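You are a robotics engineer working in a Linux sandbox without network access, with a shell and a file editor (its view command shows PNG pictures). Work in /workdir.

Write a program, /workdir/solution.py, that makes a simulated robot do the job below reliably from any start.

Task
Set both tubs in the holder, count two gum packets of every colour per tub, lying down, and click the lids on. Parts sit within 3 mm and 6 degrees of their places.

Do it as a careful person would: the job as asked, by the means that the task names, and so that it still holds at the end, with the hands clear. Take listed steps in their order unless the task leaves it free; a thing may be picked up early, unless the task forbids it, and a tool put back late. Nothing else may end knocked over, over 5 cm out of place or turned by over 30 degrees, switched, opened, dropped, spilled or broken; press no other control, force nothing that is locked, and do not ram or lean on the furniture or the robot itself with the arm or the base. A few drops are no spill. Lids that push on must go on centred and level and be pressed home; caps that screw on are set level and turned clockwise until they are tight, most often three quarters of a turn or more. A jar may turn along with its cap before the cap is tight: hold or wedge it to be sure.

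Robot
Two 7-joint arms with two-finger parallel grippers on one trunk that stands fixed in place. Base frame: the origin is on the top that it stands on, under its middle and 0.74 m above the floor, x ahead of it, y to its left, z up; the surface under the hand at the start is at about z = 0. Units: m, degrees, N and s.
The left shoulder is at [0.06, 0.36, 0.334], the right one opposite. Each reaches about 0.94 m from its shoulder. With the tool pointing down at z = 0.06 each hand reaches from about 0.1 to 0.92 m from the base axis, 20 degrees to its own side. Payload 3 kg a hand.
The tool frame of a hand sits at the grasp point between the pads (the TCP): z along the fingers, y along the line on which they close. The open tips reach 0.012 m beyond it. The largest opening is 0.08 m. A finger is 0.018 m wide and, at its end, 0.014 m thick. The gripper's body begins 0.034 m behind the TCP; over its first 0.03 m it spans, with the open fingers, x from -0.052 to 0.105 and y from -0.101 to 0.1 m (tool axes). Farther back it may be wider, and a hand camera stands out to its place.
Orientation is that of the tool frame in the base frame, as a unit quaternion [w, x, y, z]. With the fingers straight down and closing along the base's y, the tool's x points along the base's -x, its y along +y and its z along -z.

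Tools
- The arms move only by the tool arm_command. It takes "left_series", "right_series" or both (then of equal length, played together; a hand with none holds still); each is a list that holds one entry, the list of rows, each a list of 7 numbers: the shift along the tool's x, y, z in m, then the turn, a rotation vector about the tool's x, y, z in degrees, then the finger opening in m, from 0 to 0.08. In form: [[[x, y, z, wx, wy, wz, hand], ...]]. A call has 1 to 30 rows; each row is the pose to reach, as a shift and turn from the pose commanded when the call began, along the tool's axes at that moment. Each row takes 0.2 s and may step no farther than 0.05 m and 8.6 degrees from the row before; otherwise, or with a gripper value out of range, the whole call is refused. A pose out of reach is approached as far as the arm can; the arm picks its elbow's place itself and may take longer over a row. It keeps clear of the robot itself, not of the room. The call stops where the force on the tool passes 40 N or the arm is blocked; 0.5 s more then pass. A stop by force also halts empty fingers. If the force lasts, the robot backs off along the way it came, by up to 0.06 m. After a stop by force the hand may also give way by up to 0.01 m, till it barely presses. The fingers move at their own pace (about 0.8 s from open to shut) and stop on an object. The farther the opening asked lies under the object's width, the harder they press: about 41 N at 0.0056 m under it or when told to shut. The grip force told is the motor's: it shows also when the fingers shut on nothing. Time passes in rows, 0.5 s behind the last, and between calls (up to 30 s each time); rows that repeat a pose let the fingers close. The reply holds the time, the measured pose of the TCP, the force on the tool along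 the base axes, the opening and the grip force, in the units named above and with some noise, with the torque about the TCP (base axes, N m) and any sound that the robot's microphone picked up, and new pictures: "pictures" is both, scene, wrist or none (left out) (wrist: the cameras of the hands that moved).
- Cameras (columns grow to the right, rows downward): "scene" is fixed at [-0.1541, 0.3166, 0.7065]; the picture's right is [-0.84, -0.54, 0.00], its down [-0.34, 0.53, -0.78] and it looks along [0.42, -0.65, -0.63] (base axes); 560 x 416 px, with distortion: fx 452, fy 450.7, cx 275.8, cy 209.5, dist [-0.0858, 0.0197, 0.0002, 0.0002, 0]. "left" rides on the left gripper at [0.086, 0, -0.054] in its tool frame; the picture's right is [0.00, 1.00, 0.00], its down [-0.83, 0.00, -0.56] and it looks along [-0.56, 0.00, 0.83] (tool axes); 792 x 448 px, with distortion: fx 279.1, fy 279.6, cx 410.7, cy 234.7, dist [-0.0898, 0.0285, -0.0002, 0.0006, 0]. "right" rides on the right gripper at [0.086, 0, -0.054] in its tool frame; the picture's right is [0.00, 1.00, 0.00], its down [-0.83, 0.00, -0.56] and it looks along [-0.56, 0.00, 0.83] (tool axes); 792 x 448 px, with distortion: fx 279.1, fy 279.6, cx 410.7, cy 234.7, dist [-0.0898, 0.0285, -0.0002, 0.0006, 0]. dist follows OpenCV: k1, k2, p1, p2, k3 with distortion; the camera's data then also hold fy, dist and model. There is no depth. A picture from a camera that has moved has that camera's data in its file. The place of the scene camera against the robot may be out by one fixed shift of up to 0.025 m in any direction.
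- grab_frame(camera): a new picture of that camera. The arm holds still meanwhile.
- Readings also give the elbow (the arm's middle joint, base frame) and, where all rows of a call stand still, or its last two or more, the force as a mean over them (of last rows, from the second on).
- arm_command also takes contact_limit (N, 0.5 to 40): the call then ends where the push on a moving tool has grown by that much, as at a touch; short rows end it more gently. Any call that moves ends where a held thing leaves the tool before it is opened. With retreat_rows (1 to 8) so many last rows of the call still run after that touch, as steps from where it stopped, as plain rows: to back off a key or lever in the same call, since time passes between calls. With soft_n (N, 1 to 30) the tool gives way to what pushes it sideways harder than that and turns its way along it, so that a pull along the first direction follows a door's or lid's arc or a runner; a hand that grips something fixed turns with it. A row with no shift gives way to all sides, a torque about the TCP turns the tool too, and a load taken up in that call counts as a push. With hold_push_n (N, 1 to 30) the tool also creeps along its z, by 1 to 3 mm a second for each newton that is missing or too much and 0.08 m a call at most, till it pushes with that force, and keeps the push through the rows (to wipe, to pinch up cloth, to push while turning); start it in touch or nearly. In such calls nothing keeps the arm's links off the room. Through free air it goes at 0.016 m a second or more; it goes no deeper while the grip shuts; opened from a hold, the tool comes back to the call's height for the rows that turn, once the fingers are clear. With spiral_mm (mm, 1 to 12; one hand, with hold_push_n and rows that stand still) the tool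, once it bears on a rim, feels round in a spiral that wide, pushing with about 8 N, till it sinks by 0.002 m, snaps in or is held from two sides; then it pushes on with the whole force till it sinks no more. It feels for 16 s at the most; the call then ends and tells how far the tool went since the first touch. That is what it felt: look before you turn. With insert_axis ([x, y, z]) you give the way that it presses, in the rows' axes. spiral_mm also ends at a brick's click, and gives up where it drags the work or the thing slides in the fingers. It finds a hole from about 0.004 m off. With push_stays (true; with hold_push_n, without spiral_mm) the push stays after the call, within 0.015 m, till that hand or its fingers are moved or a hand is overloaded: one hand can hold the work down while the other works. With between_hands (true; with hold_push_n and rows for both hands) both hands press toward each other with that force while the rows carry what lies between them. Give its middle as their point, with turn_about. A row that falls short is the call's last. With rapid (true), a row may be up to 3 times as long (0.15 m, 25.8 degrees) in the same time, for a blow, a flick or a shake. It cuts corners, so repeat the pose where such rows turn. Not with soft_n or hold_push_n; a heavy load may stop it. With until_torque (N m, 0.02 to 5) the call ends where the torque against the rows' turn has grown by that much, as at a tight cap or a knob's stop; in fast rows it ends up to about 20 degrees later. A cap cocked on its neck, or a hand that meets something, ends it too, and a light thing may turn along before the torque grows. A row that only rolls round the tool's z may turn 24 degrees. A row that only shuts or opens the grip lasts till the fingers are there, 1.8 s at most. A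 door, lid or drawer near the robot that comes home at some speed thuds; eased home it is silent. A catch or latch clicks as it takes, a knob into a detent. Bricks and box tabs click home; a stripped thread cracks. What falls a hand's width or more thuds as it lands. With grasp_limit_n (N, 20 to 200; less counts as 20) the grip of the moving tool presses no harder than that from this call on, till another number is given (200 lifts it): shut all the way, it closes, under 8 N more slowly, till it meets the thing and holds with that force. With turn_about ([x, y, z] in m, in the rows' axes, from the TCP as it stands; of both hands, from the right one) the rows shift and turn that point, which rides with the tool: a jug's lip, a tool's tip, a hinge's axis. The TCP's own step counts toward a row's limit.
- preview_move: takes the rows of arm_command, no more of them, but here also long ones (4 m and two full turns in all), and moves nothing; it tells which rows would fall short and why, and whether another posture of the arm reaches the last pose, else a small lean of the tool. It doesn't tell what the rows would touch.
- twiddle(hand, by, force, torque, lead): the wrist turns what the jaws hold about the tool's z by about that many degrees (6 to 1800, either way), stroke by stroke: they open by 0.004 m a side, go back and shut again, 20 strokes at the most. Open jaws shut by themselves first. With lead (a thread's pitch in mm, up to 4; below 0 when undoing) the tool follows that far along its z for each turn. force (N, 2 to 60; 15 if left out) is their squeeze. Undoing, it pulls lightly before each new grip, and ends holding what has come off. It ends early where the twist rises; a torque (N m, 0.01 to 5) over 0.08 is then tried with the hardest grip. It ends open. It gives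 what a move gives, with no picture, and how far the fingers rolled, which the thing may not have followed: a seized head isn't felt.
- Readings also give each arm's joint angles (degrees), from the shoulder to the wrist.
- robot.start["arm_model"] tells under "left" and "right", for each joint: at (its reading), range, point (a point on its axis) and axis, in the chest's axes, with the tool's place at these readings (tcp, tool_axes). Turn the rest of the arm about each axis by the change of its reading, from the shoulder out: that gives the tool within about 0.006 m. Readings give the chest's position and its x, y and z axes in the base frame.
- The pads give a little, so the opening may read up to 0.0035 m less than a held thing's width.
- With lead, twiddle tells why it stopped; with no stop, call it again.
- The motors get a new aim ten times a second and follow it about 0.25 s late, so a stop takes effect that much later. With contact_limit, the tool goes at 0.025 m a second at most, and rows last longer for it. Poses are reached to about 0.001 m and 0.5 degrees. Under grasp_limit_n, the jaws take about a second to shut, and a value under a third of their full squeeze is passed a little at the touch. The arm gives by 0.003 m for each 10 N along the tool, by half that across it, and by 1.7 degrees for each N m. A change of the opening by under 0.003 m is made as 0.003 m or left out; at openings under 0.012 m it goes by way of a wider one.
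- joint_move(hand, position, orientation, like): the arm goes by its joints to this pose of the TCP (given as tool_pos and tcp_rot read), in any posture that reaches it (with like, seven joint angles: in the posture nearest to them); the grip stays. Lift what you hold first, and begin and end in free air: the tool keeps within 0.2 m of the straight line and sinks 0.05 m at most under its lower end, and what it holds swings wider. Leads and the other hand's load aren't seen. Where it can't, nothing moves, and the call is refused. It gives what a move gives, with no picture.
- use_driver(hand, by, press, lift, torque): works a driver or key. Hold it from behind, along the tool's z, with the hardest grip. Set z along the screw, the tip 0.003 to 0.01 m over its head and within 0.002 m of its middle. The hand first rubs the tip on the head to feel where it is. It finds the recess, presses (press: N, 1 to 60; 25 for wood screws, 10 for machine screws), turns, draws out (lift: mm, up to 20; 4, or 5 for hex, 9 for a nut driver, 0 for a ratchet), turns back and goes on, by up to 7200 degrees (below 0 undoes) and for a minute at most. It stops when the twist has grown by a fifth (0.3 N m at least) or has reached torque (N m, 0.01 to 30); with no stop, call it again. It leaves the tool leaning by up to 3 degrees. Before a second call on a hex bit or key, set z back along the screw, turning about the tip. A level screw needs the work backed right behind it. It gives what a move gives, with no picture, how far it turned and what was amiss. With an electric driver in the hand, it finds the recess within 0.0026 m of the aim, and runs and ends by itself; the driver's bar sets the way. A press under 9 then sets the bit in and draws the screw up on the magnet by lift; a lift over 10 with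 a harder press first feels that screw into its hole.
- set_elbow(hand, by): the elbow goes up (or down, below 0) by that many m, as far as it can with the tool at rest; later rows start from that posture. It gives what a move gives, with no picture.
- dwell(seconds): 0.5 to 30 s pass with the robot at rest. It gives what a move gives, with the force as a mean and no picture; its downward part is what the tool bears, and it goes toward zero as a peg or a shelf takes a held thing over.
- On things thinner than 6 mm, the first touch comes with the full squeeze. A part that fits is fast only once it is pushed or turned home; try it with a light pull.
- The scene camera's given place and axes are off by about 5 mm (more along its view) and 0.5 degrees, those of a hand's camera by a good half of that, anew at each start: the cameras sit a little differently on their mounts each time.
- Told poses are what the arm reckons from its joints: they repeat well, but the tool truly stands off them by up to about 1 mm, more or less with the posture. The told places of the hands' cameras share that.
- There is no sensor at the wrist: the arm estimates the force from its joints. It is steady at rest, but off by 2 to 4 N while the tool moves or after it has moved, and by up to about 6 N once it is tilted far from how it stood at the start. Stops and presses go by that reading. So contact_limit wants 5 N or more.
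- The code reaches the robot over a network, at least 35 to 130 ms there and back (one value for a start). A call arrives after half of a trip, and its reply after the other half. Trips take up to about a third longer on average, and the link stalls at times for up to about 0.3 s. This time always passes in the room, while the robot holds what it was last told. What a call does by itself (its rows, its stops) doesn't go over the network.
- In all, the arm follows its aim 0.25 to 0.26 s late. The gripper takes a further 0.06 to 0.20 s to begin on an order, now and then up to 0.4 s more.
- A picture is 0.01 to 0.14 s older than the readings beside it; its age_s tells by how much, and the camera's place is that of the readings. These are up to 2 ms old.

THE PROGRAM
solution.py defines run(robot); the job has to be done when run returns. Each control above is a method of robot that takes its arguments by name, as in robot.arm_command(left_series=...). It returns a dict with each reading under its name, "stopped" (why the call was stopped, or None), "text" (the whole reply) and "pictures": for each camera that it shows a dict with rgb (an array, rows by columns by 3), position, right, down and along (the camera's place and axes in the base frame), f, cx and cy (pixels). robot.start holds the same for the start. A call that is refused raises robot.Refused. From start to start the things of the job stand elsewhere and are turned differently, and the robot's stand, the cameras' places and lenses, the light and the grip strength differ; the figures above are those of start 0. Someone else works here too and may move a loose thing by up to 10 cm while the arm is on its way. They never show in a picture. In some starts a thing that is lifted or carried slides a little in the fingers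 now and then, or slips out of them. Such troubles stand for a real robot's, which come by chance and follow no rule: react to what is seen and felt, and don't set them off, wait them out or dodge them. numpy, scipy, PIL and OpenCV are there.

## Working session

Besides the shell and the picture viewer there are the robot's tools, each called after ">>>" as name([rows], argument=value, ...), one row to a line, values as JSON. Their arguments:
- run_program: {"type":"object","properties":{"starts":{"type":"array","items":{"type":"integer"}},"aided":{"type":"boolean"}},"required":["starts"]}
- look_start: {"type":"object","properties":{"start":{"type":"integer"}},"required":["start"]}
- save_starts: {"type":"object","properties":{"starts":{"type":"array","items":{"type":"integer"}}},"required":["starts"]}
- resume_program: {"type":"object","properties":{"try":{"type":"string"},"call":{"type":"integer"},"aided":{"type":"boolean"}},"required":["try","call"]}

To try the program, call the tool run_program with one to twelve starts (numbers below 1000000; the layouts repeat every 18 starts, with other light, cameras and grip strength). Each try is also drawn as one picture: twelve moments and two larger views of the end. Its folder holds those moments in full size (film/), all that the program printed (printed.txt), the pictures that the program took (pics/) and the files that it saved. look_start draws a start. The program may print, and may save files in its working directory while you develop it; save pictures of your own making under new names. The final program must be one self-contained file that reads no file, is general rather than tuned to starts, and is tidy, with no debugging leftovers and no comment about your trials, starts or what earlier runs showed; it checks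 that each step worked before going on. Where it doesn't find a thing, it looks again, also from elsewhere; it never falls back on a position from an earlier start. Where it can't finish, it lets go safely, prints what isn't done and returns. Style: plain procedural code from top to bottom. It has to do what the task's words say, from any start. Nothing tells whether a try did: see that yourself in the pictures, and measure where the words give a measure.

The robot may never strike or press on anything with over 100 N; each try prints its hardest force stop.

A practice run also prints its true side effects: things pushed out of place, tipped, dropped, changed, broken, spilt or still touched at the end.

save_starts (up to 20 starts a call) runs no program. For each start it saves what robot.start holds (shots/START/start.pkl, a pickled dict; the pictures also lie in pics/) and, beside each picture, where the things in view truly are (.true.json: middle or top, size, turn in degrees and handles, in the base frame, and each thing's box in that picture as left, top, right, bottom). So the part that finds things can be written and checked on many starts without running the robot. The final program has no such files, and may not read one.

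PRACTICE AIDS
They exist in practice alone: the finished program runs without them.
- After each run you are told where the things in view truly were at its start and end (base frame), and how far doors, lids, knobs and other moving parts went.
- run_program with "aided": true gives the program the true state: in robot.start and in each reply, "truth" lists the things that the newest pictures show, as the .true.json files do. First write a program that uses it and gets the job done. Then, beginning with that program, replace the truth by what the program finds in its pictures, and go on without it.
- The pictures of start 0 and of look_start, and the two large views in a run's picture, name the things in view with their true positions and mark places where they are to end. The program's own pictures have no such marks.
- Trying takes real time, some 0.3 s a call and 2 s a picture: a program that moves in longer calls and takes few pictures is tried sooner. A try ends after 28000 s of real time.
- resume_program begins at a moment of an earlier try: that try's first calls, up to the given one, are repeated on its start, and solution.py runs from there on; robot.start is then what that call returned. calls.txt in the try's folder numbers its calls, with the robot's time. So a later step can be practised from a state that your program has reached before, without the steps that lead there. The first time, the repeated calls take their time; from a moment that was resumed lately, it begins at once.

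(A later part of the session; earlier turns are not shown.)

```bash
cd /workdir; cat dev/job.py | head -c 29000
```

```text
# ---------------------------------------------------------------- moving

class Setback(Exception):
    """A step did not work as planned."""


def note(reply):
    for hand, arm in ARMS.items():
        w, *vector = reply[hand + "_tcp_rot"]
        arm["tool"] = moved(*reply[hand + "_tool_pos"])
        arm["tool"][:3, :3] = Rotation.from_quat([*vector, w]).as_matrix()
        arm.update(joints=np.array(reply[hand + "_joint angles"], float), opening=reply[hand + "_opening"], force=reply[hand + "_ft_force"])
        arm.setdefault("aim", arm["tool"])
    LINK["reply"] = reply


def check_load(hand):
    arm = ARMS[hand]
    if arm["load"] and not 0.6 * arm["load"]["width"] < arm["opening"] + 0.001 < arm["load"]["width"] + 0.005:
        thing, arm["load"] = arm["load"]["thing"], None
        thing.update(pose=None, near=arm["tool"])
        raise Setback(f"the {thing['kind']} is not in the {hand} hand")


def glide(hand, *stops, opening=None, step=0.03, rest=0, **options):
    """Moves the tool in straight lines through the stops; tells whether it got to the last."""
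    arm = ARMS[hand]
    arm["order"] = arm["order"] if opening is None else opening
    poses = []
    for start, end in zip((arm["aim"],) + stops, stops or (arm["aim"],)):
        change = difference(start, end)
        poses += between(start, end, int(max(norm(change[:3]) / 1000 / step, norm(change[3:]) / 6)) + 1)
    poses += poses[-1:] * rest
    for first in range(0, len(poses), 30):
        batch = poses[first:first + 30]
        rows = [[*(difference(arm["aim"], pose) / (1000, 1000, 1000, 1, 1, 1)).tolist(), arm["order"]] for pose in batch]
        note(LINK["robot"].arm_command(**{hand + "_series": [rows]}, **options))
        short = (LINK["reply"]["stopped"] or "out of reach" in LINK["reply"]["text"] or "hold_push_n" in options
                 or apart(arm["tool"], batch[-1]) > 0.004)
        arm["aim"] = arm["tool"] if short else batch[-1]
        check_load(hand)
        if short:
            return False
    return True


def go(hand, *stops, **options):
    if not glide(hand, *stops, **options):
        raise Setback(f"the {hand} hand was held up")


def hop(hand, joints):
    """One move by the joints; tells whether the robot took it. A posture that it refuses is tried with the elbow swung."""
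    arm, tool = ARMS[hand], link_frames(hand, joints)[-1][0]
    *vector, w = Rotation.from_matrix(tool[:3, :3]).as_quat().tolist()
    swung = postures(hand, tool, joints[6] + np.arange(-40, 41, 8))
    swung = sorted((other for other in swung if 5 < abs(other - joints).max() < 60
                    and arm_room(hand, other, obstacles(), ARMS[OTHER[hand]]["joints"])[0] > 0.005), key=lambda other: norm(other - joints))
    for like in [joints] + swung[:4]:
        try:
            note(LINK["robot"].joint_move(hand=hand, position=tool[:3, 3].tolist(), orientation=[w, *vector], like=like.tolist()))
        except LINK["robot"].Refused:
            continue
        arm["aim"] = arm["tool"] if LINK["reply"]["stopped"] else tool
        check_load(hand)
        if LINK["reply"]["stopped"]:
            raise Setback(f"the {hand} arm was held up")
        return True
    arm["refused"].append(np.array([arm["joints"], joints]))
    return False


def travel(hand, joints):
    """Brings the arm to this posture, with the other one out of the way."""
    arm = ARMS[hand]
    if norm(difference(arm["tool"], link_frames(hand, joints)[-1][0])) < 6 and abs(arm["joints"] - joints).max() < 25:
        return
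    if joints is not PARKED:
        travel(OTHER[hand], PARKED)
    for _ in range(3):
        route = plan_route(hand, joints)
        if route is None:
            break
        if all(hop(hand, via) for via in route):
            return
    arm["barred"].append(joints)
    raise Setback(f"the {hand} arm has no clear way")


def rise(hand, height=HOVER):
    """Lifts the hand straight up; near an arm's foot it also backs away from it."""
    tool = ARMS[hand]["aim"]
    if tool[2, 3] < height - 0.005:
        ways = [[ready, moved(z=height - hover[2, 3]) @ hover] for _, (hover, ready, _) in approaches(tool)]
        ways = [way[1:] if height - tool[2, 3] < READY else way for way in ways]
        glide(hand, *max(ways, key=lambda way: min(tool_room(way[-1:], ARMS[hand]["opening"], MAST_BOXES)[0], 0.01)))


def lower(hand, tool, limit=7):
    """Goes down slowly till the load touches; gives how far above this pose that is."""
    for _ in range(2):
        glide(hand, moved(z=-0.004) @ tool, step=0.003, contact_limit=limit)
        height = ARMS[hand]["tool"][2, 3] - tool[2, 3]
        if height < 0.003:
            break
    return height


def feel_down(hand, above, below, shifts):
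    """Goes down; where something is in the way, it tries again at the next of the shifts. Gives the one that was free."""
    for shift in shifts:
        go(hand, shift @ above, rest=1)
        if glide(hand, shift @ below, step=0.005, rest=1, contact_limit=8):
            return shift
        above = moved(z=ARMS[hand]["tool"][2, 3] + 0.006 - below[2, 3]) @ below
        go(hand, shift @ above)
    return None


def feel_round(hand, force, width):
    """Presses the load down, feeling in a spiral for the place where it sinks."""
    glide(hand, rest=2, hold_push_n=force, spiral_mm=width, insert_axis=(-ARMS[hand]["aim"][2, :3]).tolist())


def clicked():
    return "snap" in str(LINK["reply"].get("heard"))


def let_go(hand, opening):
    ARMS[hand]["load"] = None
    glide(hand, opening=opening, rest=1)


# ---------------------------------------------------------------- looking

def snap(hand, opening=None):
    glide(hand, opening=opening, rest=1, pictures="wrist")
    arm = ARMS[hand]
    arm["aim"] = arm["tool"]
    return make_view(hand, LINK["reply"]["pictures"][hand], arm["tool"], arm["opening"])


def look(hand, opening=None):
    return bare(snap(hand, opening))


def survey(x, pitch):
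    """Pictures of the whole table from high up."""
    views = []
    for hand, y in (("left", 0.68), ("left", 0.42), ("left", 0.14), ("right", -0.12), ("right", -0.4), ("right", -0.68)):
        joints, cost = best_posture(hand, [down(0.44, 0, pitch, x=x, y=y)], obstacles())
        if np.isfinite(cost):
            travel(hand, joints)
            views.append(snap(hand, 0.08))
    for hand in HANDS:
        if hand not in MOUNT:
            calibrate(hand, views)
    return [bare(view) for view in views]


def around(pose, reach=0.15):
    return pose[0, 3] - reach, pose[0, 3] + reach, pose[1, 3] - reach, pose[1, 3] + reach


def is_other(thing, pose):
    """Whether a thing that shows at this pose is another one of the kind, which is known already."""
    gap = 0.015 if thing["kind"] in ROW else 0.04
    return any(other["kind"] == thing["kind"] and apart(other["pose"], pose) < gap for other in all_but(thing))


def masked(views, things):
    return [without(view, [solid(thing) for thing in things], 1) for view in views]


def large_things(*ignored):
    return [thing for thing in all_but(*ignored) if thing["kind"] not in ROW]


def refit(thing, views, freedom=ON_TABLE, near=False):
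    """Brings the thing's pose up to date from these views; tells whether they show it. near: it has just been seen there."""
    model, packet = MODELS[thing["kind"]], thing["kind"] in ROW
    views = views if packet else masked(views, large_things(thing))
    needed = model["close"] * (0.6 if near else 1)
    pose, support = fit_outline(views, thing["pose"], model["outlines"], freedom, (10, 5, 2))
    if support < needed and not near and not packet:
        for found in find(views, thing["kind"], around(thing["pose"])):
            other, better = fit_outline(views, found["pose"], model["outlines"], reaches=(4, 2))
            if better > support and not is_other(thing, other):
                pose, support = turned_like(other, thing["pose"]), better
    if support >= needed:
        place(thing, pose)
    return support >= needed


def views_from(looks):
    for hand, joints in looks:
        try:
            travel(hand, joints)
        except Setback:
            continue
        yield snap(hand, 0.08)


def close_views(spot, count=3):
    """Views of a spot from near by, from one side after another."""
    return (bare(view) for view in views_from(plan_looks(spot)[:count]))


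def confirm(thing):
    return any(refit(thing, [view]) for view in close_views(thing["pose"], 2))


def tune(hand, holder):
    """Settles the camera's mount, and where the holder stands as this arm reckons."""
    looks = sorted(plan_looks(holder["pose"], [hand])[:5], key=lambda look: look[1][6])
    views = list(views_from(looks))
    if len(views) > 1:
        seen = calibrate_finely(hand, views, holder["pose"], [solid(thing) for thing in large_things(holder)])
        if not holder.get("tuned"):
            holder.update(pose=seen, tuned=True)
        ARMS[hand]["offset"] = seen @ inv(holder["pose"])


def read_rack(rack):
    """Finds the rack's exact pose and the colours of the packets in it."""
    THINGS[:] = [thing for thing in THINGS if thing.get("on") is not rack]
    views = []
    for view in close_views(rack["pose"]):
        if refit(rack, [view]):
            views.append(view)
            colours = [colour_at(views, rack["pose"] @ slot) for slot in SLOTS]
            if all(colours):
                break
    if views:
        THINGS.extend({"kind": colour, "pose": rack["pose"] @ slot, "on": rack} for colour, slot in zip(colours, SLOTS) if colour)
    return bool(views)


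def wall_at(x):
    return moved(x + 0.3, 0, 0.5), np.array([0.3, 2, 1])


def find_everything():
    views = []
    for x, pitch in SURVEYS:
        views += survey(x, pitch)
        THINGS.clear()
        spare = {}
        for kind, count in (("card", 2), ("rack", 2), ("holder", 1), ("lid", 2), ("tub", 2)):
            found = find(masked(views, THINGS), kind)
            THINGS.extend(found[:count])
            spare[kind] = found[count:]
        wall = max([solid(card)[:, 0].max() for card in things_of("card")], default=WORK_AREA[1])
        FIXED[:] = clutter(masked(views, THINGS)) + [wall_at(wall)]
        for tub in things_of("tub"):
            while not confirm(tub):
                if not spare["tub"]:
                    THINGS[:] = all_but(tub)
                    break
                tub.update(spare["tub"].pop(0))
        if len(things_of("rack", "holder", "lid", "tub")) == 7 and confirm(*things_of("holder")):
            holder, = things_of("holder")
            holder["pose"] = turned_like(holder["pose"], frame("z", 90))
            for hand in sorted(HANDS, key=hand_change):
                tune(hand, holder)
            if all(read_rack(rack) for rack in things_of("rack")):
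                return
    raise Setback("not all the parts are to be seen")


def find_again(thing):
    """Looks for a thing that is not where it was: round that place first, then all over the table."""
    near = thing["near"]
    thing.update(pose=None, on=None, failed=[])
    for way in (None,) + SURVEYS:
        views = survey(*way) if way else list(close_views(near))
        known = [other for other in all_but(thing) if other["kind"] != "rack" or thing["kind"] not in ROW]
        for found in find(masked(views, known), thing["kind"], WORK_AREA if way else around(near, 0.22))[:3] if views else ():
            thing["pose"] = found["pose"]
            if not is_other(thing, found["pose"]) and (read_rack if thing["kind"] == "rack" else confirm)(thing):
                return
            thing["pose"] = None
    THINGS[:] = [other for other in THINGS if other is not thing]
    raise Setback(f"a {thing['kind']} is lost")


# ---------------------------------------------------------------- taking and moving things

def lose(thing):
    THINGS[:] = [other for other in THINGS if other.get("on") is not thing]
    thing.update(pose=None, near=thing["pose"])
    raise Setback(f"a {thing['kind']} is not where it was")


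def sight(thing, views, near):
    """Checks the thing's pose from the hand that is to take it."""
    before, rack = thing["pose"], thing.get("on")
    rack_seen = rack and (near or refit(rack, views))
    if not refit(thing, views, SIDEWAYS if thing["kind"] in ROW else ON_TABLE, near):
        if rack and not rack_seen:
            lose(rack)
        if not rack or colour_at(views, thing["pose"]) != thing["kind"] and apart(before, thing["pose"]) < 0.012:
            lose(thing)
    change = difference(before, thing["pose"])
    if norm(change[:3]) > 12 or norm(change[3:]) > 12:
        thing.update(failed=[], unsure=True)
        raise Setback(f"a {thing['kind']} has been moved")


def come_down(way):
    """Brings the fingers to just above the planned grip, and gives that grip's pose as the camera has it."""
    thing, hand, grip = way["thing"], way["hand"], way["grip"]
    thing.setdefault("failed", []).append(way["name"])
    travel(hand, way["joints"])
    sight(thing, [look(hand, grip["opening"])], near=False)
    go(hand, moved(z=READY) @ thing["pose"] @ grip["tool"])
    sight(thing, [look(hand)], near=True)
    tool = thing["pose"] @ grip["tool"]
    if tool_room([tool], grip["opening"], obstacles(thing))[0] < 0:
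        raise Setback(f"there is no room at the {thing['kind']}")
    return tool


def shut(hand, thing, grip):
    glide(hand, opening=0, grasp_limit_n=25)
    if abs(ARMS[hand]["opening"] + 0.0005 - grip["width"]) > 0.003:
        glide(hand, opening=grip["opening"])
        raise Setback(f"the grip on the {thing['kind']} missed")


def take(way):
    thing, hand, grip = way["thing"], way["hand"], way["grip"]
    tool = come_down(way)
    go(hand, moved(z=0.022) @ tool, tool, step=0.006, rest=1, contact_limit=8)
    shut(hand, thing, grip)
    ARMS[hand]["load"] = {"thing": thing, "hold": grip["hold"], "width": grip["width"]}
    thing.update(pose=None, on=None, failed=[])
    go(hand, moved(z=0.012) @ tool, step=0.006)
    rise(hand, max(HOVER, tool[2, 3] + 0.05))


def bring_over(hand, goal):
    """Carries the load to above the goal; gives the pose that it is to take there, as this arm reckons."""
    arm, load = ARMS[hand], ARMS[hand]["load"]
    for _ in range(4):
        way, barred = plan_put(hand, load["thing"], load["hold"], goal), len(arm["barred"])
        if not np.isfinite(way["cost"]):
            break
        try:
            travel(hand, way["joints"])
        except Setback:
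            if len(arm["barred"]) > barred and arm["load"]:
                continue
            raise
        return arm["offset"] @ goal["pose"] @ frame("z", way["turn"])
    raise Setback(f"the {load['thing']['kind']} can't be brought to its place")


def set_down(hand, pose, opening):
    """Puts the load on the bare table."""
    thing, hold = ARMS[hand]["load"]["thing"], ARMS[hand]["load"]["hold"]
    tool = bring_over(hand, on_table(pose, opening)) @ inv(hold)
    go(hand, moved(z=0.03) @ tool)
    lower(hand, tool, 6)
    let_go(hand, opening)
    thing.update(pose=pose, unsure=True)
    rise(hand)


def shift(way):
    """Moves a thing to another place on the table."""
    thing, hand, grip = way["thing"], way["hand"], way["grip"]
    if thing["kind"] not in SLID:
        take(way)
        return set_down(hand, way["to"], grip["opening"])
    tool = come_down(way)
    go(hand, moved(z=0.012) @ tool, rest=1)
    if glide(hand, moved(z=-0.008) @ tool, step=0.002, contact_limit=6) or ARMS[hand]["tool"][2, 3] > tool[2, 3] + 0.005:
        raise Setback(f"the fingers did not meet the {thing['kind']} as planned")
    start, end = thing["pose"], way["to"] @ grip["tool"]
    level = moved(z=0.001 if grip["width"] else -0.0025) @ ARMS[hand]["aim"]
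    glide(hand, level)
    if grip["width"]:
        shut(hand, thing, grip)
    glide(hand, moved(z=level[2, 3] - end[2, 3]) @ end, step=0.004 if grip["width"] else 0.002, rest=1, contact_limit=20)
    glide(hand, opening=grip["opening"])
    reached = ARMS[hand]["tool"] @ inv(tool) @ start
    place(thing, frame("z", np.degrees(np.arctan2(reached[1, 0], reached[0, 0])), (*reached[:2, 3], 0)))
    rise(hand)
    refit(thing, [look(hand)])
    thing.update(failed=[], slid=thing.get("slid", np.eye(4)) @ inv(start) @ thing["pose"])


def unload():
    """Sets whatever the hands hold on a free place of the table."""
    for hand, arm in ARMS.items():
        if arm["load"]:
            thing, hold, opening = arm["load"]["thing"], arm["load"]["hold"], min(arm["load"]["width"] + 0.02, 0.08)
            spots = (spot for spot in free_places(thing, arm["tool"]) if plan_put(hand, thing, hold, on_table(spot, opening))["cost"] < 8)
            spot = next(spots, None)
            if spot is None:
                raise Setback(f"there is no place for the {thing['kind']}")
            set_down(hand, spot, opening)


def fetch(kind, goals):
    """Takes a thing of this kind for one of the goals, first moving it if it is hard to get at."""
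    unload()
    for _ in range(4):
        for thing in [thing for thing in THINGS if thing["pose"] is None]:
            find_again(thing)
        things = [thing for thing in things_of(kind) if "goal" not in thing]
        for thing in things:
            if thing.pop("unsure", False) and kind in ROW and not thing.get("on"):
                refit(thing, list(close_views(thing["pose"], 4)))
        way = plan_delivery(things, goals, EASY)
        easing = None if way else next(filter(None, (plan_easing(thing, goals) for thing in things)), None)
        if not easing:
            break
        shift(easing)
    way = way or plan_delivery(things, goals, HARD)
    if not way:
        raise Setback(f"no {kind} can be reached")
    take(way)
    return way["hand"], way["thing"], way["goal"]


def keep_trying(step, *details):
    """Does a step; after a setback the hands come clear, and it starts anew."""
    for attempt in range(7):
        try:
            for hand in HANDS if attempt else ():
                rise(hand, HOVER + 0.01)
            step(*details)
            return True
        except Setback as setback:
            print("Setback:", setback)
    return False


# ---------------------------------------------------------------- the steps of the job

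def seat_tub():
    holder, = things_of("holder")
    filled = [tub["goal"]["pocket"] for tub in things_of("tub") if "goal" in tub]
    goals = [{"pose": holder["pose"] @ POCKETS[k], "pocket": k, "touches": [holder], "opening": 0.08, "hover": 0.15} for k in (0, 1) if k not in filled]
    hand, tub, goal = fetch("tub", goals)
    tool = bring_over(hand, goal) @ inv(ARMS[hand]["load"]["hold"])
    look(hand)
    for along in (0, 0.004, -0.004):
        target = moved(*goal["pose"][:3, 0] * along) @ tool
        go(hand, moved(z=0.025) @ target, rest=2)
        if 0.004 < lower(hand, target) < 0.0135:
            feel_round(hand, 9, 5)
        if ARMS[hand]["tool"][2, 3] < tool[2, 3] + 0.004:
            break
        go(hand, moved(z=0.012) @ ARMS[hand]["aim"])
    else:
        raise Setback("the tub does not go into its pocket")
    let_go(hand, 0.08)
    tub.update(pose=goal["pose"], goal=goal, packets=[], row=0)
    rise(hand, 0.16)
    look(hand)


def missing(tub):
    """The colours that the tub still lacks, in the order in which they go in."""
    colours = list(FILLING)
    for colour in tub["packets"]:
        if colour in colours:
            colours.remove(colour)
    return colours


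def add_packet(tub):
    """Lowers a packet into the tub, and with it pushes those that are there along to make the row."""
    def aside(along=0.0, across=0.0, up=0.0):
        """A shift in mm. The hand leans as it goes along, which keeps the fingers off the rim."""
        return middle @ frame("y", -SWING * along, np.array([along, across, up]) / 1000) @ inv(middle)

    goal = {"pose": tub["pose"] @ frame("z", 90, (0, 0, PACKET_LIFT)), "touches": things_of("holder", "tub"), "opening": 0.012, "hover": 0.125}
    hand, packet, goal = fetch(missing(tub)[0], [goal])
    arm, middle = ARMS[hand], ARMS[hand]["offset"] @ tub["pose"] @ moved(z=PACKET_LIFT)
    tool = bring_over(hand, goal) @ inv(arm["load"]["hold"])
    tool = aside(up=10 * norm(tool[:2, 2])) @ tool
    guess, *strokes = STROKES[tub["row"]]
    entry = clear_entry(look(hand), arm["offset"] @ tub["pose"], guess) if tub["row"] else guess
    past_rim = feel_down(hand, aside(entry, 0, 64) @ tool, aside(entry, 0, 42) @ tool, [aside(0, mm) for mm in (0, 2.5, -2.5, 5, -5)])
    if past_rim is None:
        raise Setback("the packet does not go into the tub")
    glide(hand, past_rim @ aside(entry, 0, 20) @ tool, step=0.005, rest=1, contact_limit=8)
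    tool = moved(*(arm["aim"] - arm["tool"])[:2, 3]) @ past_rim @ tool
    entries = [aside(mm) for mm in entry + np.array([0, 1.5, -1.5, 3, -3, 5, -5, 8, -8, 11, -11]) if abs(mm) < 9]
    if feel_down(hand, moved(z=max(arm["aim"][2, 3] - tool[2, 3], 0.018)) @ tool, tool, entries) is not None:
        for stroke in strokes:
            glide(hand, aside(stroke) @ tool, step=0.003, contact_limit=12)
        side = np.clip(difference(middle, arm["aim"] @ inv(tool) @ middle)[0], -5.3, 5.3)
        glide(hand, aside(side) @ tool, aside(side, 0, -2.5) @ tool, step=0.003, rest=1, contact_limit=12)
        tub["row"] += 1
    let_go(hand, 0.012)
    THINGS[:] = [thing for thing in THINGS if thing is not packet]
    tub["packets"].append(packet["kind"])
    go(hand, moved(z=0.012) @ arm["aim"], moved(z=0.125 - tool[2, 3]) @ tool, step=0.02)
    look(hand, 0.028)


def measure_hold(hand):
    """Sees how far the lid has slid and tipped between the pads; gives its pose in the hand."""
    view, hold = look(hand), ARMS[hand]["load"]["hold"]
    pose, support = fit_outline([view], view["tool"] @ hold, MODELS["lid"]["outlines"], (8, 0.5, 2, 0, 3, 0), (16, 8, 4, 2))
    return hold @ nudge(difference(view["tool"] @ hold, pose) * (1, 0, 0, 0, 1, 0)) if support > 0.3 else hold


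def press_home(hand):
    """Presses down in small steps till there is a click or the push is firm; tells whether it clicked."""
    for _ in range(8):
        if clicked() or ARMS[hand]["force"][2] > 18:
            break
        glide(hand, moved(z=-0.0015) @ ARMS[hand]["aim"], rest=2)
    return clicked()


def press_lid(hand, tool, seat):
    """Presses on the middle of a lid with the shut fingertips; tells whether it is home."""
    tips = moved(*(seat - tool)[:2, 3], 0.0275 + seat[2, 3] - tool[2, 3]) @ tool
    go(hand, moved(z=0.02) @ tips, opening=0, rest=5)
    glide(hand, moved(z=-0.004) @ tips, step=0.002, contact_limit=5)
    return press_home(hand) or ARMS[hand]["tool"][2, 3] < tips[2, 3] + 0.002


def close_tub():
    tubs = [tub for tub in things_of("tub") if not missing(tub) and not tub.get("closed")]
    goals = [{"pose": tub["pose"] @ LID_ON_TUB, "tub": tub, "touches": things_of("holder", "tub"), "opening": 0.08, "hover": 0.135} for tub in tubs]
    hand, lid, goal = fetch("lid", goals)
    seat = bring_over(hand, goal)
    tool = seat @ inv(measure_hold(hand))
    for along in (0, 0.003, -0.003):
        target = moved(*seat[:3, 0] * along) @ tool
        go(hand, moved(z=0.018) @ target, rest=2)
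        glide(hand, moved(z=-0.002) @ target, step=0.002, contact_limit=6)
        home = clicked() or ARMS[hand]["tool"][2, 3] < tool[2, 3] + 0.004 and press_home(hand)
        if not home and ARMS[hand]["tool"][2, 3] > tool[2, 3] + 0.002:
            feel_round(hand, 16, 4)
            home = clicked()
        if home or ARMS[hand]["tool"][2, 3] < tool[2, 3] + 0.002:
            break
        go(hand, moved(z=0.014) @ ARMS[hand]["aim"])
    else:
        raise Setback("the lid does not go on")
    let_go(hand, 0.08)
    lid["pose"] = moved(z=0.004) @ goal["pose"]
    go(hand, moved(z=0.04) @ tool)
    look(hand)
    home = press_lid(hand, tool, seat) or home
    rise(hand, 0.15)
    look(hand, 0.08)
    if not home:
        raise Setback("the lid did not click")
    lid.update(pose=goal["pose"], goal=goal)
    goal["tub"]["closed"] = True


def tidy_rack(rack):
    """Slides a rack back that had to be moved far."""
    for _ in range(4):
        home = rack["pose"] @ inv(rack.get("slid", np.eye(4)))
        change = difference(home, rack["pose"])
        if norm(change[:3]) < 40 and norm(change[3:]) < 24:
            return
        way = next(filter(None, (plan_shift(rack, pose) for pose in between(rack["pose"], home, 4)[:0:-1])), None)
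        if way:
            shift(way)
    raise Setback("a rack can't be slid back")


def do_job():
    """Gives what could not be done."""
    for hand, arm in ARMS.items():
        x, _, z = arm["aim"][:3, 3]
        raised = moved(z=max(0.42 - z, 0)) @ arm["aim"]
        glide(hand, raised, moved(x=min(0.48 - x, 0)) @ raised)
    FIXED[:] = [wall_at(0.6), (moved(0.6, 0, 0.14), np.array([0.35, 2, 0.14]))]
    if not keep_trying(find_everything):
        return ["the parts were not all found; nothing is packed"]
    if not (keep_trying(seat_tub) and keep_trying(seat_tub)):
        return ["a tub is not in the holder; nothing is packed"]
    for tub in things_of("tub"):
        while missing(tub) and keep_trying(add_packet, tub):
            pass
    undone = [f"a {colour} packet is missing from a tub" for tub in things_of("tub") for colour in missing(tub)]
    undone += ["a lid is not on" for tub in things_of("tub") if missing(tub) or not keep_trying(close_tub)]
    return undone + ["a rack is out of place" for rack in things_of("rack") if not keep_trying(tidy_rack, rack)]


def run(robot):
    LINK["robot"] = robot
    note(robot.start)
    undone = do_job()
    keep_trying(unload)
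    for hand in HANDS:
        let_go(hand, 0.08)
        keep_trying(travel, hand, PARKED)
    print("Not done: " + "; ".join(undone) if undone else "Both tubs are filled and closed.")
```

```bash
cd /workdir; cat dev/kin1.py dev/plan.py
```

```text
# ---------------------------------------------------------------- the arms' joints

def link_step(k, angle):
    return frame("x", LINK_TWIST[k], (LINK_A[k], 0, 0)) @ frame("z", angle, (0, 0, LINK_D[k]))


def flange_to_tool(hand):
    return frame("z", 180 - JOINT_ZERO[hand][6], (0, 0, WRIST_TO_TCP))


def link_frames(hand, joints):
    angles = np.atleast_2d(joints) * JOINT_SIGN[hand] + JOINT_ZERO[hand]
    frames = [np.broadcast_to(moved(*ARM_FOOT[hand]), (len(angles), 4, 4))]
    for k in range(7):
        frames.append(frames[-1] @ link_step(k, angles[:, k]))
    frames.append(frames[-1] @ flange_to_tool(hand))
    return frames


def postures(hand, tool, rolls=None):
    """All joint angles that give this tool pose, for a sweep of the last joint."""
    rolls = np.arange(-204.0, 115, 3) if rolls is None else np.atleast_1d(rolls)
    q7 = np.repeat(rolls, 2) * JOINT_SIGN[hand][6] + JOINT_ZERO[hand][6]
    wrist = tool @ np.linalg.inv(flange_to_tool(hand)) @ np.linalg.inv(link_step(6, q7))
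    back = ARM_FOOT[hand] + (0, 0, LINK_D[0]) - wrist[:, :3, 3]
    back = np.einsum("nji,nj->ni", wrist[:, :3, :3], back)
    upper, fore, offset = LINK_D[2], LINK_D[4], LINK_A[3]
    a, b = np.hypot(upper, offset), np.hypot(fore, offset)
    with np.errstate(invalid="ignore"):
        inner = np.arccos((a * a + b * b - (back ** 2).sum(1)) / (2 * a * b))
        q4 = inner - np.pi - np.arctan2(offset, upper) - np.arctan2(offset, fore)
        along = -fore - upper * np.cos(q4) + offset * np.sin(q4)
        across = offset - offset * np.cos(q4) - upper * np.sin(q4)
        spread = np.arccos(along / np.hypot(back[:, 0], back[:, 1]))
    q6 = np.arctan2(back[:, 0], back[:, 1]) + spread * np.tile([1, -1], len(rolls))
    q5 = np.arctan2(back[:, 2] * across, (back[:, 0] * np.cos(q6) - back[:, 1] * np.sin(q6)) * across)
    ok = np.isfinite(q5)
    q4, q5, q6 = np.degrees([q4[ok], q5[ok], q6[ok]])
    R = wrist[ok, :3, :3] @ (link_step(3, q4) @ link_step(4, q5) @ link_step(5, q6))[:, :3, :3].transpose(0, 2, 1)
    found = []
    for s in (1, -1):
        q1, q2, q3 = np.degrees([np.arctan2(s * R[:, 1, 2], s * R[:, 0, 2]), s * np.arccos(np.clip(R[:, 2, 2], -1, 1)),
                                 np.arctan2(s * R[:, 2, 1], -s * R[:, 2, 0])])
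        found.append(np.stack([q1, q2, q3, q4, q5, q6, q7[ok]], 1))
    joints = (np.concatenate(found) - JOINT_ZERO[hand]) * JOINT_SIGN[hand]
    middle = (JOINT_LOW + JOINT_HIGH) / 2
    joints = (joints - middle + 180) % 360 - 180 + middle
    return joints[((joints > JOINT_LOW) & (joints < JOINT_HIGH)).all(1)]


# ---------------------------------------------------------------- keeping clear

def things_of(*kinds):
    return [thing for thing in THINGS if thing["kind"] in kinds]


def all_but(*ignored):
    return [thing for thing in THINGS if not any(thing is other for other in ignored) and thing["pose"] is not None]


def box_of(thing):
    if thing["kind"] == "card":
        return thing["pose"] @ frame("y", 29, (CARD_FACE[0, 0], 0, 0)) @ moved(0.073, 0, 0.152), np.array([0.075, 0.212, 0.154])
    size = np.array(MODELS[thing["kind"]]["size"])
    return thing["pose"] @ moved(z=size[2] / 2), size / 2


def obstacles(*ignored):
    return MAST_BOXES + FIXED + [box_of(thing) for thing in all_but(*ignored)]


def box_gaps(middles, radii, boxes):
    """The least distance from each set of balls to the boxes."""
    least = np.ones(len(middles))
    low, high = middles.min((0, 1)), middles.max((0, 1))
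    for pose, half in boxes:
        extent = abs(pose[:3, :3]) @ half + np.max(radii) + 0.05
        if (pose[:3, 3] + extent > low).all() and (pose[:3, 3] - extent < high).all():
            beyond = abs((middles - pose[:3, 3]) @ pose[:3, :3]) - half
            distance = np.sqrt((beyond.clip(0) ** 2).sum(-1)) + beyond.max(-1).clip(None, 0)
            least = np.minimum(least, (distance - radii).min(-1))
    return least


def ball_gaps(middles, radii, others, other_radii):
    return (norm(middles[:, :, None] - others[:, None], axis=-1) - radii[:, None] - other_radii).min((1, 2))


def surface(kind):
    """Points all over a thing, in its frame."""
    length, width, height = MODELS[kind]["size"]
    return np.concatenate([grid(np.linspace(-length, length, 5) / 2, np.linspace(-width, width, 4) / 2, z).reshape(-1, 3) for z in (0, height)])


def tool_room(tools, opening, boxes, load=None):
    """How far the hand, and what it holds, keeps from the room and the arms' feet at each of these poses."""
    tools = np.array(tools)
    balls = np.concatenate([HAND_BALLS] + [(FINGER_BALLS + (0, opening / 2, 0, 0)) * (1, side, 1, 1) for side in (1, -1)])
    wider = np.where(np.arange(len(balls)) < len(HAND_BALLS), 0, 0.022)
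    if load:
        points = apply(load["hold"], surface(load["thing"]["kind"]))
        balls, wider = np.r_[balls, np.c_[points, np.zeros(len(points))]], np.r_[wider, np.full(len(points), -0.015)]
    middles, radii = balls[:, :3] @ tools[:, :3, :3].transpose(0, 2, 1) + tools[:, None, :3, 3], balls[:, 3]
    table = (middles[..., 2] - radii)[:, :len(HAND_BALLS)].min(1)
    palm = PALM @ tools[:, :3, :3].transpose(0, 2, 1) + tools[:, None, :3, 3]
    return np.minimum.reduce([box_gaps(middles, radii, boxes), ball_gaps(middles, radii + wider, FOOT_BALLS[None, :, :3], FOOT_BALLS[:, 3]),
                              ball_gaps(palm, np.zeros(len(PALM)), FOOT_TOPS[None], 0.146), table])


def arm_balls(hand, joints):
    frames = link_frames(hand, joints)
    return np.stack([frames[int(link)][:, :3] @ (x, y, z, 1) for link, x, y, z, _ in ARM_BALLS], 1)


def arm_room(hand, joints, boxes, other_joints=PARKED):
    """How far the links keep from the room and from the robot in each of these postures."""
    middles, radii = arm_balls(hand, joints), ARM_BALLS[:, 4]
    links, outer = slice(UPPER_ARM.stop, -4), slice(UPPER_ARM.stop, None)
    own = ball_gaps(middles[:, FOREARM], radii[FOREARM], middles[:, UPPER_ARM], radii[UPPER_ARM])
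    other = ball_gaps(middles[:, outer], radii[outer], arm_balls(OTHER[hand], other_joints), radii)
    room = np.minimum(box_gaps(middles[:, links], radii[links], boxes), (middles[..., 2] - radii)[:, links].min(1))
    shoulder = norm(middles[:, FOREARM.start] - ARM_FOOT[OTHER[hand]] - (0, 0, LINK_D[0]), axis=1)
    return np.minimum.reduce([own - 0.014, other - 0.014, room - 0.01, shoulder - 0.314])


def squeeze(room):
    """The cost of having only so much room."""
    return np.where(room < 0.003, np.inf, 6 * (1 - room / 0.016).clip(0) ** 2)


def strain(hand, joints):
    """The cost of each posture: near the joints' ends, with elbow or wrist swung out, or like one that could not be reached."""
    slack = np.minimum(joints - JOINT_LOW, JOINT_HIGH - joints)
    costs = (((10 - slack).clip(0) / 5) ** 2).sum(1) + ((joints[:, [0, 2, 4]] / (130, 80, 80)) ** 2).sum(1)
    twist, bend = abs(joints[:, 4]), joints[:, 5]
    costs += ((20 - bend) / 10).clip(0, 1) * ((twist - 25) / 5).clip(0) + ((abs(joints[:, 2]) - 55) / 7).clip(0, 4)
    costs[(twist > 100) | (twist > 40) & (bend < 15)] = np.inf
    for barred in ARMS[hand]["barred"]:
        costs[abs(joints - barred).max(1) < 10] = np.inf
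    return costs


def next_posture(hand, tool, joints, boxes):
    """The posture that the arm can slide into from these joints on its way to a pose nearby, and its cost."""
    options = postures(hand, tool, joints[6] + np.arange(-45, 45.1, 1.5))
    options = options[abs(options - joints).max(1) < 50]
    if len(options) == 0:
        return None, np.inf
    costs = strain(hand, options) + squeeze(arm_room(hand, options, boxes))
    best = np.argmin(costs + (((options - joints) / 30) ** 2).sum(1))
    return options[best], costs[best]


def best_posture(hand, tools, boxes):
    """The posture at the first of these poses from which the arm follows them all most easily, and its cost."""
    options = postures(hand, tools[-1])
    options = options[np.argsort(strain(hand, options))[:100]]
    if len(options) == 0:
        return None, np.inf
    costs = strain(hand, options) + squeeze(arm_room(hand, options, boxes))
    for _ in range(3):
        joints, worst = options[np.argmin(costs)], costs.min()
        costs[abs(options - joints).max(1) < 25] = np.inf
        for tool in tools[-2::-1]:
            if np.isfinite(worst):
                joints, cost = next_posture(hand, tool, joints, boxes)
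                worst = max(worst, cost)
        if np.isfinite(worst):
            return joints, float(worst)
    return None, np.inf


def stopovers(hand, start, goal):
    """Postures that may serve on the way: drawn in and raised, or near the ends with the elbow anywhere."""
    found = [np.array([[swing, lift, 0, bend, 0, 180 - lift - bend, roll]]) for swing in range(-105, 91, 15)
             for lift, bend in ((-15, 135), (-15, 110), (5, 135)) for roll in (start[6], (start[6] + goal[6]) / 2, goal[6])]
    for tool in link_frames(hand, np.array([start, (start + goal) / 2, goal]))[-1]:
        for x, z in ((0, 0.07), (0, 0.16), (0.07, 0.05), (0.12, 0.12), (-0.08, 0.1)):
            options = postures(hand, moved(x, 0, z) @ tool)
            costs = strain(hand, options)
            while len(costs) and costs.min() < 12:
                found.append(options[[np.argmin(costs)]])
                costs[abs(options - found[-1]).max(1) < 25] = np.inf
    return np.concatenate(found)


def plan_route(hand, goal):
    """Postures that lead to the goal's in clear straight moves of the joints, or None."""
    arm, boxes = ARMS[hand], obstacles()
    ends = np.array([arm["joints"], goal])
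    upright = min(0.82 if arm["load"] else 0.45, *(-link_frames(hand, ends)[-1][:, 2, 2] - 0.04))

    def along(a, b):
        return np.linspace(a, b, int(abs(b - a).max() / 3) + 3)

    def room(joints):
        tools = link_frames(hand, joints)[-1]
        return np.minimum.reduce([tool_room(tools, max(arm["opening"], 0), boxes, arm["load"]), tools[:, 2, 3] - 0.09,
                                  arm_room(hand, joints, boxes, ARMS[OTHER[hand]]["joints"]), -tools[:, 2, 2] - upright])

    def hops(a, b):
        places = link_frames(hand, along(a, b))[-1][:, :3, 3]
        stray = norm(places - np.linspace(places[0], places[-1], len(places)), axis=1).max()
        if stray < 0.13 and places[:, 2].min() > min(places[0, 2], places[-1, 2]) - 0.03:
            return [np.array([a, b])]
        return hops(a, (a + b) / 2) + hops((a + b) / 2, b)

    def clear(a, b):
        joints = along(a, b)
        needed = np.min(end_rooms - 0.002 + abs(joints[:, None] - ends).max(2) * 0.0003, 1).clip(None, 0.02)
        return (all((room(joints[part]) > needed[part]).all() for part in (slice(1, None, 5), slice(None)))
                and all(abs(move - refused).max() > 15 for move in hops(a, b) for refused in arm["refused"]))

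    end_rooms = room(ends)
    if clear(*ends):
        return [move[1] for move in hops(*ends)]
    vias = stopovers(hand, *ends)
    nodes = np.r_[ends, vias[(room(vias) > 0.02) & np.isfinite(strain(hand, vias))]]
    lengths = norm(nodes[:, None] - nodes, axis=2) + 60
    order, came_from = [(0, 0, 0, 0)], {}
    for _ in range(2500):
        while order and order[0][2] in came_from:
            heapq.heappop(order)
        if not order:
            break
        _, length, node, before = heapq.heappop(order)
        if node == 0 or clear(nodes[before], nodes[node]):
            came_from[node] = before
            for other in set(range(len(nodes))) - set(came_from):
                further = length + lengths[node, other]
                heapq.heappush(order, (further + 1.5 * lengths[other, 1] * (other != 1), further, other, node))
        if 1 in came_from:
            route, node = [], 1
            while node:
                route, node = [move[1] for move in hops(nodes[came_from[node]], nodes[node])] + route, came_from[node]
            return route
    return None


# ---------------------------------------------------------------- choosing grips

def grip(penalty, opening, width, z, turn, pitch=0, roll=0, x=0.0, y=0.0):
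    """tool: the hand's pose in the thing's frame. hold: the thing's pose in the hand, once the pads have squared it."""
    return {"penalty": penalty, "opening": opening, "width": width, "tool": down(z, turn, pitch, roll, x, y),
            "hold": inv(down(z, turn, pitch, 0, x, y)), "name": (opening, turn, pitch, roll, x, y)}


def plain_grips(kind):
    """Grips with which a thing can go straight to its place."""
    if kind in ROW:
        return [grip(abs(pitch) / 4 + abs(roll) / 6, 0.028, 0.008, 0.0265, turn, pitch, roll)
                for turn in (0, 180) for pitch in (0, 8, -8, 14, -14) for roll in (0, 6, -6, 11, -11)]
    z, pitches = {"tub": (0.052, (0, 10, -10, 20, -20)), "lid": (0.02, (0, 10, -10))}[kind]
    return [grip(abs(pitch) / 8 + abs(x) * 100 + (opening < 0.08), opening, 0.058, z, turn, pitch, 0, x)
            for turn in (0, 180) for pitch in pitches for x in (0, 0.01, -0.01) for opening in (0.08, 0.07)]


def awkward_grips(kind):
    """Grips that serve only to move a thing to where it is easier to get at. A lid is slid under the fingertips, a rack by one of its blocks."""
    leans = (0, 15, -15, 28, -28, 40, -40)
    if kind in ROW:
        return ([grip(abs(pitch) / 20 + abs(roll) / 8 + abs(x) * 50, 0.028, 0.008, 0.0225, turn, pitch, roll, x)
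                 for turn in (0, 180) for pitch in leans for roll in (0, 11, -11) for x in (0, 0.015, -0.015)]
                + [grip(2 + abs(pitch) / 20, 0.064, 0.046, 0.0225, turn, pitch) for turn in (90, 270) for pitch in leans])
    if kind == "tub":
        return ([grip(abs(pitch) / 20 + abs(x) * 50, 0.074, 0.058, 0.054, turn, pitch, 0, x)
                 for turn in (0, 180) for pitch in leans for x in (0, 0.02, -0.02)]
                + [grip(2 + abs(pitch) / 20, 0.026, 0.003, 0.057, turn + flip, pitch, 0, side * x, side * y)
                   for turn, x, y in ((0, 0, 0.0275), (90, 0.0375, 0)) for flip in (0, 180) for side in (1, -1) for pitch in leans[:5]])
    if kind == "lid":
        return [grip(abs(pitch) / 10 + abs(x) * 60, 0.02, 0, 0.028, turn, pitch, 0, x)
                for turn in range(0, 360, 20) for pitch in leans[:3] for x in (0, 0.015, -0.015)]
    return [grip(abs(pitch) / 12 + abs(x) * 15, 0.06, 0.05, 0.0205, turn, pitch, 0, x, y)
            for x in (0, 0.046, -0.046, 0.084, -0.084) for y in (0.039, -0.039) for turn in (0, 180) for pitch in leans[:5]]


def approaches(tool):
    """Ways down to a pose, as (penalty, [hover, ready, pose]): from straight above, or from the side away from a foot."""
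    foot = min(ARM_FOOT.values(), key=lambda foot: norm(tool[:2, 3] - foot[:2]))
    away = (tool[:2, 3] - foot[:2]) / norm(tool[:2, 3] - foot[:2])
    return [(shift * 20, [moved(*away * shift, max(HOVER - tool[2, 3], 0.07)) @ tool, moved(z=READY) @ tool, tool])
            for shift in ((0, 0.04, 0.08) if norm(tool[:2, 3] - foot[:2]) < 0.3 else (0,))]


def filled_in(stops):
    return [stops[0]] + [pose for a, b in zip(stops, stops[1:]) for pose in between(a, b, 3)]


def hand_change(hand):
    return float(norm(ARMS[hand]["joints"] - PARKED) < 30)


def plan_pick(thing, grips, limit, onward):
    """The easiest way to take the thing, counting the cost of what is to follow; None if all cost more than the limit."""
    boxes, options, later = obstacles(thing), [], {}
    for grip in grips:
        for penalty, stops in approaches(thing["pose"] @ grip["tool"]):
            cost = grip["penalty"] + penalty + squeeze(tool_room(filled_in(stops), grip["opening"], boxes).min())
            options += [(cost + hand_change(hand), hand, grip, stops, (hand, grip["name"], penalty)) for hand in HANDS]
    best = None
    for cost, hand, grip, stops, name in sorted(options, key=lambda option: option[0]):
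        held = (hand, grip["hold"].tobytes())
        if cost + later.get(held, 0) < limit and name not in thing.get("failed", ()):
            joints, effort = best_posture(hand, stops, boxes)
            if cost + effort < limit and held not in later:
                later[held] = onward(hand, grip)
            cost += effort + later.get(held, 0)
            if cost < limit:
                limit, best = cost, {"thing": thing, "hand": hand, "grip": grip, "stops": stops, "joints": joints, "name": name, "cost": cost}
    return best


def on_table(pose, opening):
    """A goal. touches: the things that the hand may come near there. opening: the fingers' as they let go."""
    return {"pose": pose, "touches": [], "opening": opening, "hover": HOVER}


def plan_put(hand, thing, hold, goal):
    """The easier of the two ways round to bring a held thing down on the goal."""
    boxes = obstacles(thing, *goal["touches"])
    ways = []
    for turn in (0, 180):
        tool = goal["pose"] @ frame("z", turn) @ inv(hold)
        stops = [moved(z=max(goal["hover"] - tool[2, 3], 0.04)) @ tool, tool]
        cost = squeeze(tool_room(filled_in(stops), goal["opening"], boxes).min())
        joints, effort = best_posture(hand, stops, boxes) if np.isfinite(cost) else (None, np.inf)
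        ways.append({"turn": turn, "joints": joints, "cost": float(cost + effort)})
    return min(ways, key=lambda way: way["cost"])


def plan_delivery(things, goals, limit):
    """The easiest way to bring one of the things straight to one of the goals."""
    best = None
    for thing in things:
        for goal in goals:
            way = plan_pick(thing, plain_grips(thing["kind"]), limit, lambda hand, grip: plan_put(hand, thing, grip["hold"], goal)["cost"])
            if way:
                limit, best = way["cost"], {**way, "goal": goal}
    return best


def place(thing, pose):
    """Notes a thing's new pose; what stands on it goes along."""
    for rider in THINGS:
        if rider.get("on") is thing:
            place(rider, pose @ inv(thing["pose"]) @ rider["pose"])
    thing["pose"] = pose


def table_room(thing, poses):
    """How far the thing would keep from the others and from the table's edge at each of these poses."""
    length, width, height = MODELS[thing["kind"]]["size"]
    points = grid(np.linspace(-length, length, 13) / 2, np.linspace(-width, width, 11) / 2, height / 2).reshape(-1, 3)
    points = np.array([apply(pose, points) for pose in poses])
    riders = [other for other in THINGS if other.get("on") is thing]
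    tabs = [(holder["pose"], HOLDER_TABS) for holder in things_of("holder")]
    return np.minimum(box_gaps(points, 0, obstacles(thing, *riders) + FOOT_BOXES + tabs), points[..., 0].min(1) - WORK_AREA[0])


def slide_places(thing):
    """Poses to which the thing can be slid, the handiest first."""
    pose = thing["pose"]
    steps = [(abs(far - 0.033) + abs(turn) * 0.0008, moved(*apply(frame("z", way), (far, 0, 0))) @ pose @ frame("z", turn))
             for far in (0.02, 0.033, 0.055, 0.08, 0.12, 0.17) for way in range(0, 360, 30) for turn in (0, 18, -18, 40, -40)]
    least = min(table_room(thing, [pose])[0] - 0.001, 0.006)
    return [goal for _, goal in sorted(steps, key=lambda step: step[0]) if table_room(thing, between(pose, goal, 6)).min() > least]


def free_places(thing, near):
    """Poses on the bare table with room all round for the thing, the nearest first."""
    spots = [frame("z", turn, (x, y, 0)) for x in np.arange(0.2, 0.6, 0.05) for y in np.arange(-0.7, 0.7, 0.05) for turn in (0, 90, 45, 135)]
    return sorted((spot for spot, room in zip(spots, table_room(thing, spots)) if room > 0.035), key=lambda spot: apart(spot, near))[::3]


def plan_shift(thing, pose):
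    """The easiest way to slide or carry the thing to this pose on the table."""
    start, boxes = thing["pose"], obstacles(thing)

    def carried(hand, grip):
        return plan_put(hand, thing, grip["hold"], on_table(pose, grip["opening"]))["cost"]

    def slid(hand, grip):
        tools = [step @ grip["tool"] for step in [start] + between(start, pose, 3)]
        tools.append(moved(z=READY) @ tools[-1])
        cost = squeeze(tool_room(tools, grip["opening"], still).min())
        return cost + (best_posture(hand, tools[::-1], boxes)[1] if np.isfinite(cost) else 0)

    still = obstacles(thing, *[other for other in THINGS if other.get("on") is thing])
    way = plan_pick(thing, awkward_grips(thing["kind"]), HARD, slid if thing["kind"] in SLID else carried)
    return way and {**way, "to": pose}


def plan_easing(thing, goals):
    """A way to move the thing, or the rack that it stands in, so that it can then be brought to one of the goals."""
    for mover in [thing["on"], thing] if thing.get("on") else [thing]:
        start, tries = mover["pose"], 0
        if not plan_pick(mover, awkward_grips(mover["kind"]), HARD, lambda hand, grip: 0):
            continue
        for pose in (slide_places(mover) if mover["kind"] in SLID else free_places(mover, start))[:150]:
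            place(mover, pose)
            helps = plan_delivery([thing], goals, EASY - 3)
            place(mover, start)
            way = plan_shift(mover, pose) if helps else None
            tries += bool(helps)
            if way:
                return way
            if tries > 12:
                break
    return None


def plan_looks(spot, hands=HANDS):
    """Postures from which a hand's camera sees this spot, one for each side, the easiest first."""
    boxes, found = obstacles(), []
    tall = [box for box in boxes + FOOT_BOXES if corners(box)[:, 2].max() > 0.1]
    for turn in range(0, 360, 45):
        for back in (0.02, 0.1, 0.19):
            tool = frame("z", turn, (*spot[:2, 3], 0)) @ down(0.2, x=-back)
            sight = np.linspace(apply(tool, CAMERA), spot[:3, 3] + (0, 0, 0.03), 12)
            if tool_room([tool], 0.08, boxes)[0] > 0.02 and box_gaps(sight[None], 0, tall)[0] > 0.015:
                for hand in hands:
                    joints, cost = best_posture(hand, [tool], boxes)
                    cost += back * 15 + hand_change(hand) * 2 + (0.5 if turn % 180 else 0) + (1 if turn % 90 else 0)
                    found += [(cost + norm(joints - ARMS[hand]["joints"]) / 300, hand, joints, turn)] if np.isfinite(cost) else []
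    best = {}
    for _, hand, joints, turn in sorted(found, key=lambda look: look[0]):
        best.setdefault(turn, (hand, joints))
    return list(best.values())
```

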